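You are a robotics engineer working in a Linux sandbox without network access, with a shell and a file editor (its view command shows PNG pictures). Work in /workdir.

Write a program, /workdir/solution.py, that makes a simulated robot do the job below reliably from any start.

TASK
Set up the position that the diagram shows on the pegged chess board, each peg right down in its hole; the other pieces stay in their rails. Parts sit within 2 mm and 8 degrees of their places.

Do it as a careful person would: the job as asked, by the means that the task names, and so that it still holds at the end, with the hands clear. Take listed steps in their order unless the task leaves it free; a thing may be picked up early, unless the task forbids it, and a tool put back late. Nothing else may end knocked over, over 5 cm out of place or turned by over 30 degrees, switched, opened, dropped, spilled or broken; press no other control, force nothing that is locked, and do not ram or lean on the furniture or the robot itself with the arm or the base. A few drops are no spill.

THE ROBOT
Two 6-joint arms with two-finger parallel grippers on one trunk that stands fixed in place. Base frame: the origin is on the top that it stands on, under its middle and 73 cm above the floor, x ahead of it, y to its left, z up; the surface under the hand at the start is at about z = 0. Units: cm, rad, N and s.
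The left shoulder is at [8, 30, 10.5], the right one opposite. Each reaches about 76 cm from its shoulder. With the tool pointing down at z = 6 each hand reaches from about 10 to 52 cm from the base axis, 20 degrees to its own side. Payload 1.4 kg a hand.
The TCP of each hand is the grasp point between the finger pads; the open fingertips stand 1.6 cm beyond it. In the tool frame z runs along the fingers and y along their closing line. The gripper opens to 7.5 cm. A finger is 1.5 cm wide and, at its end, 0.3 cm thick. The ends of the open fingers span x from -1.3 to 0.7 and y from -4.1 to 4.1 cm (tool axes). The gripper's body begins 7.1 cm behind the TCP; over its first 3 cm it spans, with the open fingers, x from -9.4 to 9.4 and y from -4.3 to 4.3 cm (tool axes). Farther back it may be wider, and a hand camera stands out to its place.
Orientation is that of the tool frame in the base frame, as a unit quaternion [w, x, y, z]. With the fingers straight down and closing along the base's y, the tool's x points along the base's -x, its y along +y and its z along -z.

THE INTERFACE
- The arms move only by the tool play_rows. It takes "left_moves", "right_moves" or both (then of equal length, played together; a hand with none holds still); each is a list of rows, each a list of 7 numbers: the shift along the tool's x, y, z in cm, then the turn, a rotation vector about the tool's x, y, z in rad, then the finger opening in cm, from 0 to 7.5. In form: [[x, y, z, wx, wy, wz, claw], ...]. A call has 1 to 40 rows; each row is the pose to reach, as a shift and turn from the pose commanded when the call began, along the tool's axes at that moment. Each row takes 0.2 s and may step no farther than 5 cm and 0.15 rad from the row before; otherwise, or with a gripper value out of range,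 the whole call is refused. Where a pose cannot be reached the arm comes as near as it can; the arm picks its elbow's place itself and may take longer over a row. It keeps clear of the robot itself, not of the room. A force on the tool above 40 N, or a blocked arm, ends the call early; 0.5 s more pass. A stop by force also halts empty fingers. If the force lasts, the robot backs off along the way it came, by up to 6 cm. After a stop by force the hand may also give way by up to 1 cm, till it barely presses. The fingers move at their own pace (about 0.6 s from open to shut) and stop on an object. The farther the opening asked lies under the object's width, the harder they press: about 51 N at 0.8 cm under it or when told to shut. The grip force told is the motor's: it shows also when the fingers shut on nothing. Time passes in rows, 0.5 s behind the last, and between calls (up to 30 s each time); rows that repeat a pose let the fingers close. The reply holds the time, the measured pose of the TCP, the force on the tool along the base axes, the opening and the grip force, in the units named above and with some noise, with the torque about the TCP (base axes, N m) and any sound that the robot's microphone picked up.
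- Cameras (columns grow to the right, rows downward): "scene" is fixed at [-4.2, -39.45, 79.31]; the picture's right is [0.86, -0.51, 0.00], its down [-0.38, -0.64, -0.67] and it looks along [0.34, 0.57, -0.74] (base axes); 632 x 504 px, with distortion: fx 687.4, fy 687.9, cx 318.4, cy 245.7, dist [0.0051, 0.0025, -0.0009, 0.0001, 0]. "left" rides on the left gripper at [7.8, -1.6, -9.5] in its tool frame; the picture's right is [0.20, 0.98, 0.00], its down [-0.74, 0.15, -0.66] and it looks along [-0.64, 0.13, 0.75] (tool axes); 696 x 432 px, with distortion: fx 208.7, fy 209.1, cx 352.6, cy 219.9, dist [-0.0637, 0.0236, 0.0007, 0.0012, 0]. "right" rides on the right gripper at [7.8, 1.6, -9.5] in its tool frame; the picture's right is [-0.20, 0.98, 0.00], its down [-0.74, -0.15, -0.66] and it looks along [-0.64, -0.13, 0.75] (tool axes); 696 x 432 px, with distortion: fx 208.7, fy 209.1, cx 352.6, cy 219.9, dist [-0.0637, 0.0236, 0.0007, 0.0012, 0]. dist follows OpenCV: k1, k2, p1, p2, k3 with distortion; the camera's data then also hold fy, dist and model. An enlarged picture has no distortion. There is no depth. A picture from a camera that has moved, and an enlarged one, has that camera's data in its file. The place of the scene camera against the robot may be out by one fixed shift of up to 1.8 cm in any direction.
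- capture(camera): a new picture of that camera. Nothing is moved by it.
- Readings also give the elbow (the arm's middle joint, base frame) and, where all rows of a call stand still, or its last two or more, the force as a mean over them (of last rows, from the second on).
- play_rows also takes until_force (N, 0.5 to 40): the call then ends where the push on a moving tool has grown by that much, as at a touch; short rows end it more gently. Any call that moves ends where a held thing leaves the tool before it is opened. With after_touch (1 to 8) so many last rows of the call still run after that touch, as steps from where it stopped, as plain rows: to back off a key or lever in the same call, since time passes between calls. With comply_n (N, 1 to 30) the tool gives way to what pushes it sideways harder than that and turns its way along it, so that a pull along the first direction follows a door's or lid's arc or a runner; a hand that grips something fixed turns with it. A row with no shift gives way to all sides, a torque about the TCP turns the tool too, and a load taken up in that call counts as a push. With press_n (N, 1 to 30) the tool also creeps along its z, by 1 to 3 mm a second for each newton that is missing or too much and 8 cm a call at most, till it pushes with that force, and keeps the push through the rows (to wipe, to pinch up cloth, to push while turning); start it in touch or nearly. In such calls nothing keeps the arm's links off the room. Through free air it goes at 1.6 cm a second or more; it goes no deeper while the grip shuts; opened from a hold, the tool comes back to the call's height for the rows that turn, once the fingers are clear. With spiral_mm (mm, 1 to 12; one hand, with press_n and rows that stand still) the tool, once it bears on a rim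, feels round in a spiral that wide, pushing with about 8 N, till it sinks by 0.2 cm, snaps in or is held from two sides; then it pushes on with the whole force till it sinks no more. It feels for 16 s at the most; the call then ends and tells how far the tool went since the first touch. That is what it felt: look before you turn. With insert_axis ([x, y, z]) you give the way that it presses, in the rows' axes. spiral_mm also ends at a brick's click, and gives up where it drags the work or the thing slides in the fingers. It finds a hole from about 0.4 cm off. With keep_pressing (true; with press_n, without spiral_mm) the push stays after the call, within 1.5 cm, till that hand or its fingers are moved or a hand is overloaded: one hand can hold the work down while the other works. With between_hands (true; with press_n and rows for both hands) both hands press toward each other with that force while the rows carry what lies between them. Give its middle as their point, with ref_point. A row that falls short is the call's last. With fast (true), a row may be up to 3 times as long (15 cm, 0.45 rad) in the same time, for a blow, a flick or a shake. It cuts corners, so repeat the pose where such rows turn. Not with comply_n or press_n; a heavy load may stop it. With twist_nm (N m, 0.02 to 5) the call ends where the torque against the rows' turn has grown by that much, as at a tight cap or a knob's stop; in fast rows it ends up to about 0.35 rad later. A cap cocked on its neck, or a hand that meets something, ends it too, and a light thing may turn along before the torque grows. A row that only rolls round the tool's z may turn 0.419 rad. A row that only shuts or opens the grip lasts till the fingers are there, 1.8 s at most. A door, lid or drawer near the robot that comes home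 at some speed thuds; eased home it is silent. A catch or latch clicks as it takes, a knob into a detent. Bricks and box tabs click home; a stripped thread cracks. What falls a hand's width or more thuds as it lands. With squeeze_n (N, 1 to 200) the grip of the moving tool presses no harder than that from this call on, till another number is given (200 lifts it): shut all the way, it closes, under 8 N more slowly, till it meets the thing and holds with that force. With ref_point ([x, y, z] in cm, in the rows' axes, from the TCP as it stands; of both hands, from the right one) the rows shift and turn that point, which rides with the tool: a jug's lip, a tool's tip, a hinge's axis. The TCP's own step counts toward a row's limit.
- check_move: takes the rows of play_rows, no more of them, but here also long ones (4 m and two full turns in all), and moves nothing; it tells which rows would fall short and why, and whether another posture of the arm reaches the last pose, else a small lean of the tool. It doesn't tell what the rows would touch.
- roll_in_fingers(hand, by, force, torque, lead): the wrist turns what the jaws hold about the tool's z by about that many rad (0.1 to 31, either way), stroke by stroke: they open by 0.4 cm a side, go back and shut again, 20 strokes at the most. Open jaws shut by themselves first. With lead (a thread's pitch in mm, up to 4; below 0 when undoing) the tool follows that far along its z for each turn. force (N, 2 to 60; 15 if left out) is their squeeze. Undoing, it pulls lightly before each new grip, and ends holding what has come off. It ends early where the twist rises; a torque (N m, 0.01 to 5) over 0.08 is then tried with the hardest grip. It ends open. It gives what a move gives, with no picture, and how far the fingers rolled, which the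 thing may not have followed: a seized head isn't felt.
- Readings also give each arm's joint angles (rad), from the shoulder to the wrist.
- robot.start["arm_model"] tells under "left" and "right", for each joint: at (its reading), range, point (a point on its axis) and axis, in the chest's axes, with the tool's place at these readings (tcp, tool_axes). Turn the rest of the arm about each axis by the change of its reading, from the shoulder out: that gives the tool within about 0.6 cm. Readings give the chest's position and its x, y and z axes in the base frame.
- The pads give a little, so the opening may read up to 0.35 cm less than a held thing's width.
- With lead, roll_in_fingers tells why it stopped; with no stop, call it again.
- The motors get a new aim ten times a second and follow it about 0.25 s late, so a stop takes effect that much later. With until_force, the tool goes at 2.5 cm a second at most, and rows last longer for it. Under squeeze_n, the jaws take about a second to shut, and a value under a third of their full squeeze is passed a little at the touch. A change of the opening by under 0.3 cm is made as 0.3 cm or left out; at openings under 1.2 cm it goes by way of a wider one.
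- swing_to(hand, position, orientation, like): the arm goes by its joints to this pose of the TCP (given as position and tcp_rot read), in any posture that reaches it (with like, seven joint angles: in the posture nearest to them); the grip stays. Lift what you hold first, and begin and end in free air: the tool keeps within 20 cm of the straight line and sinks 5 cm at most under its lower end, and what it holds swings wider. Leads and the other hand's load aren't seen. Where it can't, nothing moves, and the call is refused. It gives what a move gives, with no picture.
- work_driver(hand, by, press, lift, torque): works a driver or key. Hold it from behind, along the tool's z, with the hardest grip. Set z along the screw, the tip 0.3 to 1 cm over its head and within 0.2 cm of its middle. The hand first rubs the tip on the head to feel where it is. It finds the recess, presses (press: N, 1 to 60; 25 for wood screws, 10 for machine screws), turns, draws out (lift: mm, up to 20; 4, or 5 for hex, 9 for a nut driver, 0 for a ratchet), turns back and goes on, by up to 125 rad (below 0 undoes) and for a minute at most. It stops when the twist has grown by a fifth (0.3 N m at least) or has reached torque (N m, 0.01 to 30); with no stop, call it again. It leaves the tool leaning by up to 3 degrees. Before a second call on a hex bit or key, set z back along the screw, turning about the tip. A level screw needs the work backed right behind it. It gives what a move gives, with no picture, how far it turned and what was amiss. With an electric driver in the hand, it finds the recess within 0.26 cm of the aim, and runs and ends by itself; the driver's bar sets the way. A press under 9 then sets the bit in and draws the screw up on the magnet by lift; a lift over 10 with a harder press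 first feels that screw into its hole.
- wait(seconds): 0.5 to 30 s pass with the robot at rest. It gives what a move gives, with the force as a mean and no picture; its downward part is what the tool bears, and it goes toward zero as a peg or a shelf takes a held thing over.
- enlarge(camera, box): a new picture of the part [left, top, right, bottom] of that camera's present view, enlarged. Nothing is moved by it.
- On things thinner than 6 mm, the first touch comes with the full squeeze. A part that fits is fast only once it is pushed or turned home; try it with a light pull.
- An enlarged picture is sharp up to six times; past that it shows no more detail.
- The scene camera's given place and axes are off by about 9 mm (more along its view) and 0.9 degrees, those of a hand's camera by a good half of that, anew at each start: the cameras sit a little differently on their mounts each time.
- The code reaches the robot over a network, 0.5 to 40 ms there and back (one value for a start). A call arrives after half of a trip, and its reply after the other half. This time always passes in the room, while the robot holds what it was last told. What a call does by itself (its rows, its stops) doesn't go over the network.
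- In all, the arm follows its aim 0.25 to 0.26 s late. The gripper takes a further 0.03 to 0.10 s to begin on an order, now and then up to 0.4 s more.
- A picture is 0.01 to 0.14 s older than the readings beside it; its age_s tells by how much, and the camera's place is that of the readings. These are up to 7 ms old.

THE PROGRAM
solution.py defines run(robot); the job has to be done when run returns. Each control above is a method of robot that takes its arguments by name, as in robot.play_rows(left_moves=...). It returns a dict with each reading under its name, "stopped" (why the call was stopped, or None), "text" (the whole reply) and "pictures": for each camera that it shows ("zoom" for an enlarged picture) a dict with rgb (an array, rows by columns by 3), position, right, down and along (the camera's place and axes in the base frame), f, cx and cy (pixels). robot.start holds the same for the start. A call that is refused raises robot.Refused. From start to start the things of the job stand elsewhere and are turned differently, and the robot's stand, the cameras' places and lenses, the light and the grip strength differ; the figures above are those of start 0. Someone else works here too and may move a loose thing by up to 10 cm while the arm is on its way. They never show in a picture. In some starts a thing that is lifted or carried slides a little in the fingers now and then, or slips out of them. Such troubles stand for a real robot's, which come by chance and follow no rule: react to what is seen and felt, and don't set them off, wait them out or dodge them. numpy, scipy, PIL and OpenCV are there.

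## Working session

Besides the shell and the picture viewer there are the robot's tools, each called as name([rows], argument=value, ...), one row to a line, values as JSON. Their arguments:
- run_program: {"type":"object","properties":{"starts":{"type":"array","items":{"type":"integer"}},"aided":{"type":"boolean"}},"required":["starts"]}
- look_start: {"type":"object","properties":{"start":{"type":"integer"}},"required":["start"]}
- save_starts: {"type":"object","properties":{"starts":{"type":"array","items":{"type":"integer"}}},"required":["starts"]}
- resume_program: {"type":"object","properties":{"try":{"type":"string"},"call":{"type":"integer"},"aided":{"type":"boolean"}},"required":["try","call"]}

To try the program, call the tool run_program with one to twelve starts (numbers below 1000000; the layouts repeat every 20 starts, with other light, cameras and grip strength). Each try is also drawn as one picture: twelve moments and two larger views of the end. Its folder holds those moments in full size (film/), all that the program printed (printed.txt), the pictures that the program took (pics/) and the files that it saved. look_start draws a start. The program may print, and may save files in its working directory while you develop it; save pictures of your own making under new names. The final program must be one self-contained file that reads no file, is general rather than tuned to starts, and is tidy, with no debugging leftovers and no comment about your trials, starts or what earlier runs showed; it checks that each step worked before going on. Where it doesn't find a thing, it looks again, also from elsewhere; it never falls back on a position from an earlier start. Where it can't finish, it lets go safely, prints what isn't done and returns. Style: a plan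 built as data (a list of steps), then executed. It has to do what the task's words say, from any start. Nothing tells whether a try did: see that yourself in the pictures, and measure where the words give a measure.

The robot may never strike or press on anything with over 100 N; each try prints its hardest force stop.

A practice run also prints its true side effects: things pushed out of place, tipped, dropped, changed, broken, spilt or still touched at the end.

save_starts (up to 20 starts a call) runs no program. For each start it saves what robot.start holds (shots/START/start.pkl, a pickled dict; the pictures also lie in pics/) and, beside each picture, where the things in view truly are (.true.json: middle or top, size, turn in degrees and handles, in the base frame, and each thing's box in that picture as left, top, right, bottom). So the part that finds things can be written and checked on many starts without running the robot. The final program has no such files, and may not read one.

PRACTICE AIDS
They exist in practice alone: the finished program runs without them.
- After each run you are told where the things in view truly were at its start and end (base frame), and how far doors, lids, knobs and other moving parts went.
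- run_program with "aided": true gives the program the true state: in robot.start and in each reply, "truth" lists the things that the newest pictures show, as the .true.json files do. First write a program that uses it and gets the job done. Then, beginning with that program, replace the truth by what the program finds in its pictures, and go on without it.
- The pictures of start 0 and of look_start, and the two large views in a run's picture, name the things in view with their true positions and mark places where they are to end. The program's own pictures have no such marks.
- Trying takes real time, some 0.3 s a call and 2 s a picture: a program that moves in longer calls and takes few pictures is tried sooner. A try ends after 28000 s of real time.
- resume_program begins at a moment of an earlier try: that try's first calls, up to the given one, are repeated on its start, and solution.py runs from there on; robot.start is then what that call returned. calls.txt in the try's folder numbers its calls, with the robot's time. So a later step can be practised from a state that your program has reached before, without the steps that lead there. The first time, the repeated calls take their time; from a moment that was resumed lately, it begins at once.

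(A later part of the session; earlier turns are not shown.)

run_program(starts=[20,24,32,21,28,22], aided=true)

```text
start 20: the program ran to its end; ended at 304 s after 301 calls; force stops 0; side effects: none; picture: runs/013_start20/film.png
truly, at the start (base frame, cm): pegged chess board middle [31.7, 10.0, 2.1], turned -90.0 degrees; pegged white rook middle [20.2, 29.1, 4.5], turned -90.0 degrees; pegged white pawn middle [29.4, 29.1, 4.2], turned -90.0 degrees; pegged white king middle [34.0, 31.9, 5.6], turned -90.0 degrees; pegged white knight middle [43.2, 31.8, 4.8], turned -90.0 degrees; pegged black bishop middle [20.2, -11.9, 4.9], turned 90.0 degrees; pegged black king middle [29.4, -11.9, 5.6], turned 90.0 degrees; pegged black pawn middle [38.6, -11.9, 4.2], turned 90.0 degrees; pegged white bishop middle [38.6, 29.1, 4.9], turned -90.0 degrees; peg rail middle [31.7, 30.5, 2.0], turned -90.0 degrees; pegged white queen middle [24.8, 31.9, 5.1], turned -90.0 degrees; pegged black queen middle [43.2, -9.1, 5.1], turned 90.0 degrees; pegged black knight middle [34.0, -9.0, 4.8], turned 90.0 degrees; peg rail middle [31.7, -10.5, 2.0], turned -90.0 degrees; chess project board middle [32.2, 10.0, 0.5], turned -90.0 degrees; pegged black rook middle [24.8, -9.1, 4.5], turned 90.0 degrees
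truly, at the end (base frame, cm): pegged chess board middle [31.7, 10.0, 2.1], turned -90.0 degrees; pegged white rook middle [21.2, 11.5, 4.7], turned -91.0 degrees; pegged white pawn middle [27.2, 17.5, 4.4], turned -90.0 degrees; pegged white king middle [24.2, 2.5, 5.8], turned -89.0 degrees; pegged white knight middle [30.2, 5.4, 5.0], turned -90.0 degrees; pegged black bishop middle [36.2, 8.5, 5.1], turned 90.0 degrees; pegged black king middle [39.2, 14.5, 5.8], turned 90.0 degrees; pegged black pawn middle [36.2, 2.5, 4.4], turned 90.0 degrees; pegged white queen middle [24.8, 31.9, 5.1], turned -90.0 degrees; pegged white bishop middle [38.6, 29.1, 4.9], turned -90.0 degrees; peg rail middle [31.7, 30.5, 2.0], turned -90.0 degrees; pegged black knight middle [34.0, -9.0, 4.8], turned 90.0 degrees; peg rail middle [31.7, -10.5, 2.0], turned -90.0 degrees; pegged black rook middle [24.8, -9.1, 4.5], turned 90.0 degrees; pegged black queen middle [43.2, -9.1, 5.1], turned 90.0 degrees; chess project board middle [32.2, 10.0, 0.5], turned -90.0 degrees
The diagram shows: white pawn b3, black king c7, white rook d1, black bishop e6, white knight f4, white king g2, black pawn g6

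start 24: the program ran to its end; ended at 290 s after 285 calls; force stops 0; side effects: none; picture: runs/013_start24/film.png
truly, at the start (base frame, cm): pegged chess board middle [31.7, -5.0, 2.1], turned -90.0 degrees; pegged white rook middle [20.2, 14.1, 4.5], turned -90.0 degrees; pegged white pawn middle [29.4, 14.1, 4.2], turned -90.0 degrees; pegged white king middle [34.0, 16.9, 5.6], turned -90.0 degrees; pegged white knight middle [43.2, 16.8, 4.8], turned -90.0 degrees; pegged black bishop middle [20.2, -26.9, 4.9], turned 90.0 degrees; pegged black king middle [29.4, -26.9, 5.6], turned 90.0 degrees; pegged black pawn middle [38.6, -26.9, 4.2], turned 90.0 degrees; pegged black queen middle [43.2, -24.1, 5.1], turned 90.0 degrees; pegged black knight middle [34.0, -24.0, 4.8], turned 90.0 degrees; peg rail middle [31.7, -25.5, 2.0], turned -90.0 degrees; pegged white bishop middle [38.6, 14.1, 4.9], turned -90.0 degrees; pegged black rook middle [24.8, -24.1, 4.5], turned 90.0 degrees; peg rail middle [31.7, 15.5, 2.0], turned -90.0 degrees; pegged white queen middle [24.8, 16.9, 5.1], turned -90.0 degrees; chess project board middle [32.2, -5.0, 0.5], turned -90.0 degrees
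truly, at the end (base frame, cm): pegged chess board middle [31.7, -5.0, 2.1], turned -90.0 degrees; pegged white rook middle [21.2, -3.5, 4.7], turned -90.0 degrees; pegged white pawn middle [27.2, 2.5, 4.4], turned -91.0 degrees; pegged white king middle [24.2, -12.5, 5.8], turned -90.0 degrees; pegged white knight middle [30.2, -9.6, 5.0], turned -89.0 degrees; pegged black bishop middle [36.2, -6.5, 5.1], turned 90.0 degrees; pegged black king middle [39.2, -0.5, 5.8], turned 90.0 degrees; pegged black pawn middle [36.2, -12.5, 4.4], turned 90.0 degrees; pegged black knight middle [34.0, -24.0, 4.8], turned 90.0 degrees; peg rail middle [31.7, -25.5, 2.0], turned -90.0 degrees; pegged black rook middle [24.8, -24.1, 4.5], turned 90.0 degrees; pegged black queen middle [43.2, -24.1, 5.1], turned 90.0 degrees; pegged white queen middle [24.8, 16.9, 5.1], turned -90.0 degrees; peg rail middle [31.7, 15.5, 2.0], turned -90.0 degrees; pegged white bishop middle [38.6, 14.1, 4.9], turned -90.0 degrees; chess project board middle [32.2, -5.0, 0.5], turned -90.0 degrees
The diagram shows: white pawn b3, black king c7, white rook d1, black bishop e6, white knight f4, white king g2, black pawn g6

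start 32: the program ran to its end; ended at 180 s after 201 calls; force stops 0; side effects: pc black bishop is still touched; picture: runs/013_start32/film.png
truly, at the start (base frame, cm): pegged chess board middle [36.7, -10.0, 2.1], turned -90.0 degrees; pegged white rook middle [25.2, 9.1, 4.5], turned -90.0 degrees; pegged white pawn middle [34.4, 9.1, 4.2], turned -90.0 degrees; pegged white king middle [39.0, 11.9, 5.6], turned -90.0 degrees; pegged white knight middle [48.2, 11.8, 4.8], turned -90.0 degrees; pegged black bishop middle [25.2, -31.9, 4.9], turned 90.0 degrees; pegged black king middle [34.4, -31.9, 5.6], turned 90.0 degrees; pegged black pawn middle [43.6, -31.9, 4.2], turned 90.0 degrees; pegged black knight middle [39.0, -29.0, 4.8], turned 90.0 degrees; peg rail middle [36.7, -30.5, 2.0], turned -90.0 degrees; pegged black queen middle [48.2, -29.1, 5.1], turned 90.0 degrees; pegged black rook middle [29.8, -29.1, 4.5], turned 90.0 degrees; pegged white queen middle [29.8, 11.9, 5.1], turned -90.0 degrees; peg rail middle [36.7, 10.5, 2.0], turned -90.0 degrees; pegged white bishop middle [43.6, 9.1, 4.9], turned -90.0 degrees; chess project board middle [37.2, -10.0, 0.5], turned -90.0 degrees
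truly, at the end (base frame, cm): pegged chess board middle [36.7, -10.0, 2.1], turned -90.0 degrees; pegged white rook middle [25.2, 9.1, 4.5], turned -90.0 degrees; pegged white pawn middle [34.4, 9.1, 4.2], turned -90.0 degrees; pegged white king middle [39.0, 11.9, 5.6], turned -90.0 degrees; pegged white knight middle [48.2, 11.8, 4.8], turned -90.0 degrees; pegged black bishop middle [33.5, -40.1, 18.5], turned 54.0 degrees; pegged black king middle [44.2, -5.5, 5.8], turned 90.0 degrees; pegged black pawn middle [43.6, -31.9, 4.2], turned 90.0 degrees; pegged black rook middle [29.8, -29.1, 4.5], turned 90.0 degrees; pegged black knight middle [39.0, -29.0, 4.8], turned 90.0 degrees; peg rail middle [36.7, -30.5, 2.0], turned -90.0 degrees; pegged black queen middle [48.2, -29.1, 5.1], turned 90.0 degrees; pegged white queen middle [29.8, 11.9, 5.1], turned -90.0 degrees; peg rail middle [36.7, 10.5, 2.0], turned -90.0 degrees; chess project board middle [37.2, -10.0, 0.5], turned -90.0 degrees; pegged white bishop middle [43.6, 9.1, 4.9], turned -90.0 degrees
The diagram shows: white pawn b3, black king c7, white rook d1, black bishop e6, white knight f4, white king g2, black pawn g6
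Trouble: the black bishop can't be made out in the fingers
Trouble: the black bishop can't be made out in the fingers
Trouble: the black bishop can't be made out in the fingers
Trouble: the black bishop can't be made out in the fingers
Trouble: the black bishop can't be made out in the fingers
Trouble: the black bishop can't be made out in the fingers
Not done: white pawn on b3
Not done: white rook on d1
Not done: black bishop on e6
Not done: white knight on f4
Not done: white king on g2
Not done: black pawn on g6

start 21: the program ran to its end; ended at 292 s after 282 calls; force stops 0; side effects: none; picture: runs/013_start21/film.png
truly, at the start (base frame, cm): pegged chess board middle [36.7, -5.0, 2.1], turned -90.0 degrees; pegged white rook middle [25.2, 14.1, 4.5], turned -90.0 degrees; pegged white pawn middle [34.4, 14.1, 4.2], turned -90.0 degrees; pegged white king middle [39.0, 16.9, 5.6], turned -90.0 degrees; pegged white knight middle [48.2, 16.8, 4.8], turned -90.0 degrees; pegged black bishop middle [25.2, -26.9, 4.9], turned 90.0 degrees; pegged black king middle [34.4, -26.9, 5.6], turned 90.0 degrees; pegged black pawn middle [43.6, -26.9, 4.2], turned 90.0 degrees; pegged black knight middle [39.0, -24.0, 4.8], turned 90.0 degrees; peg rail middle [36.7, -25.5, 2.0], turned -90.0 degrees; pegged black queen middle [48.2, -24.1, 5.1], turned 90.0 degrees; pegged black rook middle [29.8, -24.1, 4.5], turned 90.0 degrees; peg rail middle [36.7, 15.5, 2.0], turned -90.0 degrees; pegged white queen middle [29.8, 16.9, 5.1], turned -90.0 degrees; pegged white bishop middle [43.6, 14.1, 4.9], turned -90.0 degrees; chess project board middle [37.2, -5.0, 0.5], turned -90.0 degrees
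truly, at the end (base frame, cm): pegged chess board middle [36.7, -5.0, 2.1], turned -90.0 degrees; pegged white rook middle [25.2, 14.1, 4.5], turned -90.0 degrees; pegged white pawn middle [34.4, 14.1, 4.2], turned -90.0 degrees; pegged white king middle [29.2, -12.5, 5.8], turned -89.0 degrees; pegged white knight middle [54.5, 10.8, 0.8], turned 179.0 degrees; pegged black bishop middle [41.2, -6.5, 5.1], turned 90.0 degrees; pegged black king middle [44.2, -0.5, 5.8], turned 91.0 degrees; pegged black pawn middle [41.2, -12.5, 4.4], turned 91.0 degrees; pegged black rook middle [29.8, -24.1, 4.5], turned 90.0 degrees; pegged black knight middle [39.0, -24.0, 4.8], turned 90.0 degrees; peg rail middle [36.7, -25.5, 2.0], turned -90.0 degrees; pegged black queen middle [48.2, -24.1, 5.1], turned 90.0 degrees; pegged white queen middle [29.8, 16.9, 5.1], turned -90.0 degrees; peg rail middle [36.7, 15.5, 2.0], turned -90.0 degrees; pegged white bishop middle [43.6, 14.1, 4.9], turned -90.0 degrees; chess project board middle [37.2, -5.0, 0.5], turned -90.0 degrees
The diagram shows: white pawn b3, black king c7, white rook d1, black bishop e6, white knight f4, white king g2, black pawn g6
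Trouble: the fingers missed the white knight
Trouble: the white knight is not in its hole
Trouble: the white knight is not in its hole
Trouble: the white knight is not in its hole
Trouble: the white knight is not in its hole
Trouble: the white knight is not in its hole
Not done: white pawn on b3
Not done: white rook on d1
Not done: white knight on f4

start 28: the program ran to its end; ended at 157 s after 187 calls; force stops 0; side effects: none; picture: runs/013_start28/film.png
truly, at the start (base frame, cm): pegged chess board middle [36.7, 5.0, 2.1], turned -90.0 degrees; pegged white rook middle [25.2, 24.1, 4.5], turned -90.0 degrees; pegged white pawn middle [34.4, 24.1, 4.2], turned -90.0 degrees; pegged white king middle [39.0, 26.9, 5.6], turned -90.0 degrees; pegged white knight middle [48.2, 26.8, 4.8], turned -90.0 degrees; pegged black king middle [34.4, -16.9, 5.6], turned 90.0 degrees; pegged black pawn middle [43.6, -16.9, 4.2], turned 90.0 degrees; pegged white bishop middle [43.6, 24.1, 4.9], turned -90.0 degrees; peg rail middle [36.7, 25.5, 2.0], turned -90.0 degrees; pegged white queen middle [29.8, 26.9, 5.1], turned -90.0 degrees; pegged black knight middle [39.0, -14.0, 4.8], turned 90.0 degrees; peg rail middle [36.7, -15.5, 2.0], turned -90.0 degrees; pegged black queen middle [48.2, -14.1, 5.1], turned 90.0 degrees; pegged black rook middle [29.8, -14.1, 4.5], turned 90.0 degrees; chess project board middle [37.2, 5.0, 0.5], turned -90.0 degrees; chess diagram middle [65.3, 6.7, 13.3], turned -90.0 degrees
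truly, at the end (base frame, cm): pegged chess board middle [36.7, 5.0, 2.1], turned -90.0 degrees; pegged white rook middle [25.2, 24.1, 4.5], turned -90.0 degrees; pegged white pawn middle [34.4, 24.1, 4.2], turned -90.0 degrees; pegged white king middle [39.0, 26.9, 5.6], turned -90.0 degrees; pegged white knight middle [48.2, 26.8, 4.8], turned -90.0 degrees; pegged black bishop middle [25.2, -16.8, 4.9], turned 90.0 degrees; pegged black king middle [32.8, -10.3, 1.9], turned 94.0 degrees; pegged black pawn middle [43.6, -16.9, 4.2], turned 90.0 degrees; pegged white queen middle [29.8, 26.9, 5.1], turned -90.0 degrees; peg rail middle [36.7, 25.5, 2.0], turned -90.0 degrees; pegged white bishop middle [43.6, 24.1, 4.9], turned -90.0 degrees; pegged black rook middle [29.8, -14.0, 4.5], turned 90.0 degrees; pegged black knight middle [39.0, -14.0, 4.8], turned 90.0 degrees; peg rail middle [36.7, -15.4, 2.0], turned -90.0 degrees; pegged black queen middle [48.2, -14.1, 5.1], turned 90.0 degrees; chess project board middle [37.2, 5.0, 0.5], turned -90.0 degrees
The diagram shows: white pawn b3, black king c7, white rook d1, black bishop e6, white knight f4, white king g2, black pawn g6
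Trouble: the fingers missed the black king
Trouble: the black king is not in its hole
Trouble: the black king is not in its hole
Trouble: the black king is not in its hole
Trouble: the black king is not in its hole
Trouble: the black king is not in its hole
Not done: white pawn on b3
Not done: black king on c7
Not done: white rook on d1
Not done: black bishop on e6
Not done: white knight on f4
Not done: white king on g2
Not done: black pawn on g6

start 22: the program ran to its end; ended at 295 s after 282 calls; force stops 0; side effects: none; picture: runs/013_start22/film.png
truly, at the start (base frame, cm): pegged chess board middle [36.7, 0.0, 2.1], turned -90.0 degrees; pegged white rook middle [25.2, 19.1, 4.5], turned -90.0 degrees; pegged white pawn middle [34.4, 19.1, 4.2], turned -90.0 degrees; pegged white king middle [39.0, 21.9, 5.6], turned -90.0 degrees; pegged white knight middle [48.2, 21.8, 4.8], turned -90.0 degrees; pegged black bishop middle [25.2, -21.9, 4.9], turned 90.0 degrees; pegged black king middle [34.4, -21.9, 5.6], turned 90.0 degrees; pegged black pawn middle [43.6, -21.9, 4.2], turned 90.0 degrees; pegged black knight middle [39.0, -19.0, 4.8], turned 90.0 degrees; pegged white bishop middle [43.6, 19.1, 4.9], turned -90.0 degrees; peg rail middle [36.7, 20.5, 2.0], turned -90.0 degrees; pegged white queen middle [29.8, 21.9, 5.1], turned -90.0 degrees; peg rail middle [36.7, -20.5, 2.0], turned -90.0 degrees; pegged black queen middle [48.2, -19.1, 5.1], turned 90.0 degrees; pegged black rook middle [29.8, -19.1, 4.5], turned 90.0 degrees; chess project board middle [37.2, 0.0, 0.5], turned -90.0 degrees
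truly, at the end (base frame, cm): pegged chess board middle [36.7, 0.0, 2.1], turned -90.0 degrees; pegged white rook middle [26.2, 1.5, 4.7], turned -90.0 degrees; pegged white pawn middle [32.2, 7.5, 4.4], turned -91.0 degrees; pegged white king middle [29.2, -7.5, 5.8], turned -91.0 degrees; pegged white knight middle [35.2, -4.6, 5.0], turned -90.0 degrees; pegged black bishop middle [41.2, -1.5, 5.1], turned 90.0 degrees; pegged black king middle [44.2, 4.5, 5.8], turned 90.0 degrees; pegged black pawn middle [41.2, -7.5, 4.4], turned 90.0 degrees; pegged white queen middle [29.8, 21.9, 5.1], turned -90.0 degrees; pegged black rook middle [29.8, -19.1, 4.5], turned 90.0 degrees; pegged black knight middle [39.0, -19.0, 4.8], turned 90.0 degrees; peg rail middle [36.7, -20.5, 2.0], turned -90.0 degrees; peg rail middle [36.7, 20.5, 2.0], turned -90.0 degrees; pegged white bishop middle [43.6, 19.1, 4.9], turned -90.0 degrees; pegged black queen middle [48.2, -19.1, 5.1], turned 90.0 degrees; chess project board middle [37.2, 0.0, 0.5], turned -90.0 degrees
The diagram shows: white pawn b3, black king c7, white rook d1, black bishop e6, white knight f4, white king g2, black pawn g6
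```

```bash
cd /workdir/runs; for r in 013_start21 013_start28 013_start32; do echo "== $r"; n=$(grep -n TROUBLE $r/log.txt | head -1 | cut -d: -f1); sed -n "$((n-14)),$((n+6))p" $r/log.txt | grep -v "plan\|crossings" | cut -c1-330; done; grep -h "!!\|SLID" 013_*/log.txt | cut -c1-250
```

```text
== 013_start21
  193 STEP release left the white king g2
  195     look left tip [-7.14 -7.09  2.24] jump [0.02 0.01 0.  ] [ 0.01 -0.02 -0.01] F [-0.3  1.8 -0.7] w 3.4
  195     measure the white king support 0.77 E 8.4 at [-7.46 -7.46  0.03] off [0.04 0.04 0.03] [0.3  0.54 0.76]
  195   released the white king height 0.05
  195 STEP pick left the white knight f4
  201     look left tip [11.48 21.97  8.84] jump [ 0.11 -0.17  0.38] [-0.24 -1.27  0.01] F [-6.6  0.5 -2.9] w 3.4
  201     measure the white knight support 0.89 E 7.1 at [11.49 22.   -0.02] off [-0.01  0.1   0.18] [ 0.1   0.15 -0.08]
  205       settle [3.3, 2.3, 1.0]
  207       settle [1.6, 1.0]
  207     look left tip [11.51 21.93  1.63] jump [-0.01  0.06 -0.03] [ 0.12 -0.04 -0.24] F [0.5 0.5 3. ] w 3.4
  207     measure the white knight support 0.83 E 6.3 at [11.46 21.99 -0.11] off [-0.04  0.09  0.09] [0.23 0.26 0.03]
  209 TROUBLE the fingers missed the white knight
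  218     look left tip [-5.38 21.92 13.38] jump [0.1  0.08 0.01] [-0.06  0.6   0.05] F [ 3.6 -0.5  2.4] w 3.4
  218 STEP pick left the white knight f4
== 013_start28
   46 STEP pick right the black king c7
   58     look right tip [ -2.11 -21.89   7.99] jump [ 0.25 -0.05  0.03] [-0.34 -0.05  0.73] F [3.1 0.5 2.3] w 3.36
   58     measure the black king support 0.68 E 7.0 at [ -2.31 -21.83  -0.18] off [-0.01  0.07  0.02] [-0.01  0.1   0.02]
   60       settle [0.5]
   63       settle [1.5, 0.9]
   63     look right tip [ -2.34 -21.92   2.13] jump [ 0.05 -0.04  0.06] [ 0.01  0.04 -0.02] F [ 0.1 -1.4  1.8] w 3.36
   63     measure the black king support 0.71 E 6.6 at [ -2.34 -21.86  -0.16] off [-0.04  0.04  0.04] [-0.14  0.05  0.01]
   65 TROUBLE the fingers missed the black king
   72     look right tip [ -5.73 -21.67  13.66] jump [-0.07  0.09 -0.12] [ 0.01  0.36 -0.57] F [-2.7 -2.1 -4. ] w 3.39
== 013_start32
   82     look right tip [7.59 4.32 2.36] jump [ 0.  0. -0.] [ 0.01 -0.    0.02] F [0.5 0.4 0.4] w 3.4
   82     measure the black king support 0.80 E 8.9 at [7.51 4.5  0.01] off [ 0.01 -0.    0.01] [-0.28  0.99 -0.08]
   82   released the black king height 0.01
   82 STEP pick right the black bishop e6
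   88     look right tip [-11.49 -22.17   8.55] jump [ 0.11 -0.31  0.01] [ 0.2  -0.75 -0.19] F [3.7 0.6 2.3] w 3.4
   88     measure the black bishop support 0.88 E 8.2 at [-11.44 -21.84  -0.18] off [0.06 0.06 0.02] [ 0.01 -0.2  -0.  ]
   90       settle [0.8]
   92       settle [1.8, 0.4]
   92     look right tip [-11.35 -21.87   1.14] jump [ 0.1  -0.   -0.02] [-0.12  0.04  0.19] F [ 1.8  0.3 -0.7] w 3.4
   92     measure the black bishop support 0.88 E 8.5 at [-11.43 -21.83  -0.21] off [ 0.07  0.07 -0.01] [-0.03 -0.05 -0.01]
   94     held 0.49 1.2 [-0.01  0.13  0.02] [ 0.29 -0.73 -0.35] slid 0.46 1.2 [-0.29  0.15  0.58] [ 0.04 12.87 -0.1 ] w 1.52
   94 TROUBLE the black bishop can't be made out in the fingers
  102     look right tip [-6.27 -6.73 13.74] jump [-0.13 -0.01  0.06] [-0.47  0.59  0.07] F [-2.5 -2.6 -3.8] w 1.52
  150     SLID
  224     SLID
  212     SLID
  217     SLID
  172     SLID
   64     SLID
```

```bash
cd /workdir/dev && wc -l p*.py && cat p4_arm.py p5_hand.py
```

```text
  148 p1_geometry.py
  196 p2_shapes.py
  201 p3_checker.py
  152 p4_arm.py
  161 p5_hand.py
   95 p6_plan.py
  331 p7_job.py
   44 p8_run.py
   20 plot.py
 1348 total


# ---------------------------------------------------------------- the arms

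JOINT_FRICTION = np.array([.009, .012, .017, .016, .013, .015])  # how far a joint trails its aim, rad
JOINT_STIFFNESS = np.array([80, 80, 80, 10, 10, 10])  # N m per rad


class Kinematics:
    def __init__(self, start, side):
        model = start["arm_model"][side]
        self.used = [i for i, axis in enumerate(model["axis"]) if norm(axis) > .5]
        self.at, self.range, self.points, axes = (np.array(model[k])[self.used] for k in ("at", "range", "point", "axis"))
        self.axes = axes / norm(axes, axis=1, keepdims=True)
        self.chest = frame(np.array(start["chest axes"]).T, start["chest position"])
        self.tool = frame(Rotation.from_matrix(np.array(model["tool_axes"]).T).as_matrix(), model["tcp"])
        self.foot = apply(self.chest, self.points[0])
        upper, fore = np.diff(self.points[1:4], axis=0)
        self.range[2, 0] = self.at[2] - np.arccos(upper @ fore / norm(upper) / norm(fore)) + .1

    def forward(self, q):
        """The tool's pose, and its shift and turn for each joint."""
        pose, lines = self.chest, []
        for point, axis, angle in zip(self.points, self.axes, q - self.at):
            lines.append((apply(pose, point), pose[:3, :3] @ axis))
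            rot = turn(axis * angle)
            pose = pose @ frame(rot, point - rot @ point)
        pose = pose @ self.tool
        at, along = np.array(lines).transpose(1, 0, 2)
        return pose, np.vstack([np.cross(along, pose[:3, 3] - at).T, along.T])

    def bearing(self, point):
        return np.arctan2(point[1] - self.foot[1], point[0] - self.foot[0])

    def outward(self, pose, by):
        bearing = self.bearing(pose[:3, 3])
        return frame(None, (by * np.cos(bearing), by * np.sin(bearing), 0)) @ pose

    def solve(self, goal, q=None, spare=0.0):
        """Joint angles for a tool pose that keep `spare` rad from the joints' ends, or None."""
        if q is None:
            q = np.r_[self.bearing(goal[:3, 3]) * self.axes[0, 2], self.at[1:]]
        weight = np.array([1, 1, 1, 20, 20, 20])
        for _ in range(25):
            pose, jac = self.forward(q)
            miss = weight * np.r_[goal[:3, 3] - pose[:3, 3], turn_of(goal @ inv(pose))]
            if norm(miss) < .005:
                return q
            jac = jac * weight[:, None]
            step = np.linalg.solve(jac.T @ jac + .5 * np.eye(6), jac.T @ miss)
            q = np.clip(q + step / max(1, abs(step).max() / .5), self.range[:, 0] + spare, self.range[:, 1] - spare)
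        return None


class Arm:
    """Moves one arm by its own readings, making up for the friction in its joints."""

    def __init__(self, robot, side):
        self.robot, self.side, self.kin = robot, side, Kinematics(robot.start, side)
        self.friction = np.array([JOINT_FRICTION, JOINT_FRICTION])  # backward and forward
        self.note(robot.start)
        self.aim, self.opening = self.pose, 7.5

    def note(self, reply):
        w, x, y, z = reply[f"{self.side}_tcp_rot"]
        self.pose = frame(Rotation.from_quat([x, y, z, w]).as_matrix(), reply[f"{self.side}_position"])
        self.width = reply[f"{self.side}_grip_width"]
        rough = np.array(reply[f"{self.side}_joint angles"])[self.kin.used]
        fine = self.kin.solve(self.pose, rough, -.05)
        self.q = rough if fine is None else fine
        dev_note(self, reply)  #D

    def finish(self, reply, aim):
        self.aim = aim
        self.note(reply)
        if reply["stopped"] or "out of reach" in reply["text"]:
            self.aim = self.pose
            raise Trouble(f"the {self.side} arm stopped short ({reply['stopped'] or 'out of reach'})")

    def rows(self, aims):
        steps = [inv(self.aim) @ aim for aim in aims]
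        return {f"{self.side}_moves": [[*step[:3, 3].tolist(), *turn_of(step).tolist(), self.opening] for step in steps]}

    def send(self, aims, rest=1):
        """Command these poses one after the other, and rest for some rows at the last."""
        path = [self.aim]
        for aim in aims:
            path += between(path[-1], aim, 4.5, .14)
        path = path[1:] + path[-1:] * rest
        for k in range(0, len(path), 40):
            self.finish(self.robot.play_rows(**self.rows(path[k:k + 40])), path[k:k + 40][-1])

    def pin_aim(self):
        """Rows count from the commanded pose, which no reading tells; a swing to it makes it known."""
        x, y, z, w = Rotation.from_matrix(self.aim[:3, :3]).as_quat().tolist()
        reply = self.robot.swing_to(hand=self.side, position=self.aim[:3, 3].tolist(), orientation=[w, x, y, z])
        self.finish(reply, self.aim)

    def grip(self, opening):
        self.opening = opening
        self.send([self.aim], 2)

    def lead(self):
        """How far the joints' aims are ahead of them."""
        aims = self.kin.solve(self.aim, self.q, -.05)
        return np.zeros(6) if aims is None else aims - self.q

    def follow(self, path, rest=2):
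        q, lead, aims = self.q, np.clip(self.lead(), -self.friction[0], self.friction[1]), []
        for pose in path:
            last, q = q, self.kin.solve(pose, q, .035)
            if q is None:
                raise Trouble(f"the {self.side} arm can't reach")
            needed = np.where(q > last, self.friction[1], -self.friction[0])
            lead = lead + (needed - lead) * np.minimum(abs(q - last) / .004, 1)
            aims.append(self.kin.forward(q + lead)[0])
        self.send(aims, rest)

    def settle(self, goal, point, slack):
        """Bring a point of the tool to where the goal has it, moving only the joints that are worth stirring."""
        slack = np.r_[slack, slack, 1.5 * slack, .015, .015, .03]
        trace = []  #D
        for _ in range(8):
            jac = self.kin.forward(self.q)[1]
            jac = np.vstack([jac[:3] + np.cross(jac[3:].T, self.pose[:3, :3] @ point).T, jac[3:]]) / slack[:, None]
            miss = np.r_[apply(goal, point) - apply(self.pose, point), turn_of(goal @ inv(self.pose))] / slack
            trace.append(round(float(norm(miss)), 1))  #D
            choices = [np.linalg.pinv(jac * use) @ miss * use for use in product((0, 1), repeat=6)]
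            step = min(choices, key=lambda s: norm(miss - jac @ s) ** 2 + norm(jac * (s != 0) * .002) ** 2)
            if norm(miss) < 1.3 or not step.any():
                break
            way, sign, before = ((step > 0).astype(int), np.arange(6)), np.sign(step), self.q
            idle = np.clip(self.lead(), -.6 * self.friction[0], .6 * self.friction[1])
            aims = before + np.where(step != 0, step + sign * self.friction[way], idle)
            self.send([self.kin.forward(aims)[0]])
            moved = (self.q - before) * sign > .0012
            felt = np.where(moved, (self.friction[way] + (aims - self.q) * sign) / 2, self.friction[way] + .002)
            self.friction[way] = np.where(step != 0, np.clip(felt, .002, .032), self.friction[way])
        log("      settle", trace)  #D

    def bear_down(self, goal, force):
        """Aim for a pose and add what the soft joints need to push straight down there with this force (N)."""
        q = self.kin.solve(goal, self.q)
        if q is None:
            raise Trouble(f"the {self.side} arm can't reach")
        give = self.kin.forward(q)[1][2] * -force / 100 / JOINT_STIFFNESS
        lead = np.clip(self.lead(), -self.friction[0], self.friction[1])
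        self.send(between(self.aim, self.kin.forward(q + lead + give)[0], .5, .03), 2)

    def relax(self):
        """Take the aim back to where the arm is, so that it presses on nothing."""
        self.send(between(self.aim, self.kin.forward(self.q + np.diff(self.friction, axis=0)[0] / 2)[0], 1, .05))


# ---------------------------------------------------------------- hands that steer by their cameras

@dataclass(eq=False)
class Piece:
    colour: str
    kind: str
    pose: np.ndarray
    hole: str
    facing: float  # its turn about the upright at the start

    @property
    def dark(self):
        return self.colour == "black"

    def __str__(self):
        return f"the {self.colour} {self.kind}"


def standing(hole, yaw=0.0):
    return frame(turn(UP * yaw), HOLES[hole])


def fingertips_at(point, heading, lean):
    rot = tool_rot(heading, lean)
    return frame(rot, point - rot @ FINGERTIP)


class Hand(Arm):
    """An arm whose places are those of its true fingers in the board's frame."""

    def __init__(self, robot, side):
        super().__init__(robot, side)
        self.sign = SIDES[side]
        self.lens = Picture(robot.start["pictures"][side])
        self.mount = inv(self.lens.pose) @ self.kin.chest @ self.kin.tool  # the read tool in the camera's frame
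        self.fingers = self.mount  # the true one
        self.piece = self.held = None  # what it holds, and its pose in the tool's frame
        self.failures = []  # places at which something went wrong
        self.assume(frame(None, (35, 0, BOARD_TOP)))

    def assume(self, board):
        self.board, self.twist, self.fixes = board, board[:3, :3], []

    @property
    def place(self):
        return frame(self.twist.T @ self.pose[:3, :3], apply(inv(self.board), self.pose[:3, 3]))

    @property
    def view(self):
        """The board in the camera's frame."""
        return self.fingers @ inv(self.place)

    def reading_at(self, place):
        return frame(self.twist @ place[:3, :3], apply(self.board, place[:3, 3]))

    def post(self, position, heading, lean):
        """The place for a pose that is given in the base frame for the left hand, mirrored for the right one."""
        position = apply(inv(self.board), np.multiply(position, (1, self.sign, 1)))
        return frame(self.twist.T @ tool_rot(heading * self.sign, lean), position)

    def locate(self, place):
        """Tie the present readings to a seen place. Their errors in place and in turn are kept apart."""
        twist = self.pose[:3, :3] @ place[:3, :3].T
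        moved = norm(place[:3, 3] - self.place[:3, 3]) > 3.5 or abs(yaw_of(twist @ self.twist.T)) > .12
        log("    look", self.side, "tip", apply(place, FINGERTIP), "jump", place[:3, 3] - self.place[:3, 3], np.degrees(turn_of(twist @ self.twist.T)), "F", self.force, "w", self.width)  #D
        self.fixes = ([] if moved else self.fixes[-30:]) + [(complex(*place[:2, 3]), complex(*self.pose[:2, 3]))]
        seen, read = (np.array(self.fixes) - np.mean(self.fixes, 0)).T
        level = turn(UP * np.angle(np.vdot(seen, read) + 100 * np.exp(1j * yaw_of(twist))))
        self.board, self.twist = frame(level, self.pose[:3, 3] - level @ place[:3, 3]), twist
        return moved

    def reaches(self, place, reserve=1.5):
        """Whether the arm gets there with some cm in hand, outward and upward."""
        goal = self.reading_at(place)
        q = self.kin.solve(raised(self.kin.outward(goal, reserve), reserve / 2), None, .08)
        return q is not None and self.kin.solve(goal, q, .08) is not None

    def clears_body(self, place):
        """Whether the arm can go straight down to a place, and a little nearer, without meeting the robot's body."""
        goal = self.kin.outward(self.reading_at(place), -1.2)
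        rows = self.rows([raised(goal, height) for height in (7, 3.5, -.5)])
        return "robot's body" not in self.robot.check_move(**rows)["text"]

    def move(self, *places, step=2.5):
        path = [self.place]
        for place in places:
            path += between(path[-1], place, step)
        self.follow([self.reading_at(place) for place in path[1:]])

    def adjust(self, place, point, slack):
        self.settle(self.reading_at(place), point, slack)

    def covers(self, pic, opening=None):
        """What the gripper hides in a picture."""
        opening = opening or self.width
        return hulls_of(pic, finger_parts(opening, FINGER[:3]) + finger_parts(opening, FINGER[2:]) + [PALM], self.fingers)

    def body(self, opening, kind=None, held=None):
        """Points on the gripper and on what it holds, in the tool's frame."""
        points = gripper_points(opening, inv(self.fingers)[:3, 3])
        return points if kind is None else np.vstack([points, apply(held, np.vstack(piece_parts(kind, True))[::5])])

    def vantage(self, points, headings, distances, elevations, leans):
        """The place in reach from which the camera has most of these points in plain sight; of equals the first."""
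        covers, ranked = self.covers(self.lens), []
        for heading, elevation, distance, lean in product(headings, elevations, distances, leans):
            rot = tool_rot(heading, lean)
            eye = points.mean(0) - distance * tool_rot(heading, 90 - elevation)[:, 2]
            place = frame(rot, eye - rot @ inv(self.fingers)[:3, 3])
            pixels = self.lens.project(apply(self.fingers @ inv(place), points))
            ranked.append((in_sight(self.lens, pixels, covers, 18).sum(), place))
        for _, place in sorted(ranked, key=lambda entry: -entry[0]):
            if apply(place, FINGERTIP)[2] > 7 and self.reaches(place) and self.clears_body(place):
                return place
        raise Trouble(f"the {self.side} hand reaches no place to look from")

    def picture(self, data):
        pic = Picture(data)
        self.pose = pic.pose @ self.mount
        dev_pic(self, data)  #D
        return pic

    def capture(self):
        return self.picture(self.robot.capture(camera=self.side)["pictures"][self.side])

    def close_up(self, points, margin):
        """An enlarged picture of points in the camera's frame, with a margin in cm."""
        pixels, size = self.lens.project(points), self.lens.size
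        spare = margin * self.lens.f / max(points[:, 2].min(), 5)
        low, high = pixels.min(0) - spare, pixels.max(0) + spare
        span = size * np.clip(((high - low) / size).max(), 1 / 5, 1)
        corner = np.clip((low + high - span) / 2, 0, size - span)
        reply = self.robot.enlarge(camera=self.side, box=np.r_[corner, corner + span].astype(int).tolist())
        return self.picture(reply["pictures"]["zoom"])

    def see_board(self, trust):
        """The hand's place as a new picture shows it, or None."""
        pic = self.capture()
        found = find_checker(pic, self.view, PITCH, self.covers(pic), trust=trust)
        log("    crossings", found and len(found.points))  #D
        return None if found is None else inv(found.pose) @ self.fingers

    def find_fingers(self):
        """Measure where the open fingers are in the camera's frame; tells whether they were seen well."""
        tips = finger_parts(self.width, FINGER[:3])
        pic = self.close_up(apply(self.fingers, np.vstack(tips)), 1.0)
        covers = hulls_of(pic, finger_parts(self.width, FINGER[2:]), self.fingers)
        ray = apply(self.fingers, FINGERTIP) / norm(apply(self.fingers, FINGERTIP))
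        guesses = [frame(None, ray * depth) @ self.fingers for depth in np.arange(-.8, .9, .2)]
        guess = search_outline(pic, tips, guesses, True, .9, covers)[0].pose
        covers = hulls_of(pic, finger_parts(self.width, FINGER[2:]), guess)
        fingers, share = fit_outline(pic, tips, guess, True, [.01] * 3 + [.6] * 3, covers, self.fingers)
        log("  fingers", self.side, (inv(self.fingers) @ fingers)[:3, 3], np.degrees(turn_of(inv(self.fingers) @ fingers)), "share %.2f" % share)  #D
        dev_fit(pic, tips, fingers, covers, f"fingers {share:.2f}")  #D
        if share > .4:
            place = self.place @ inv(self.fingers) @ fingers
            self.fingers, self.fixes = fingers, []
            self.locate(place)
        return share > .4
```

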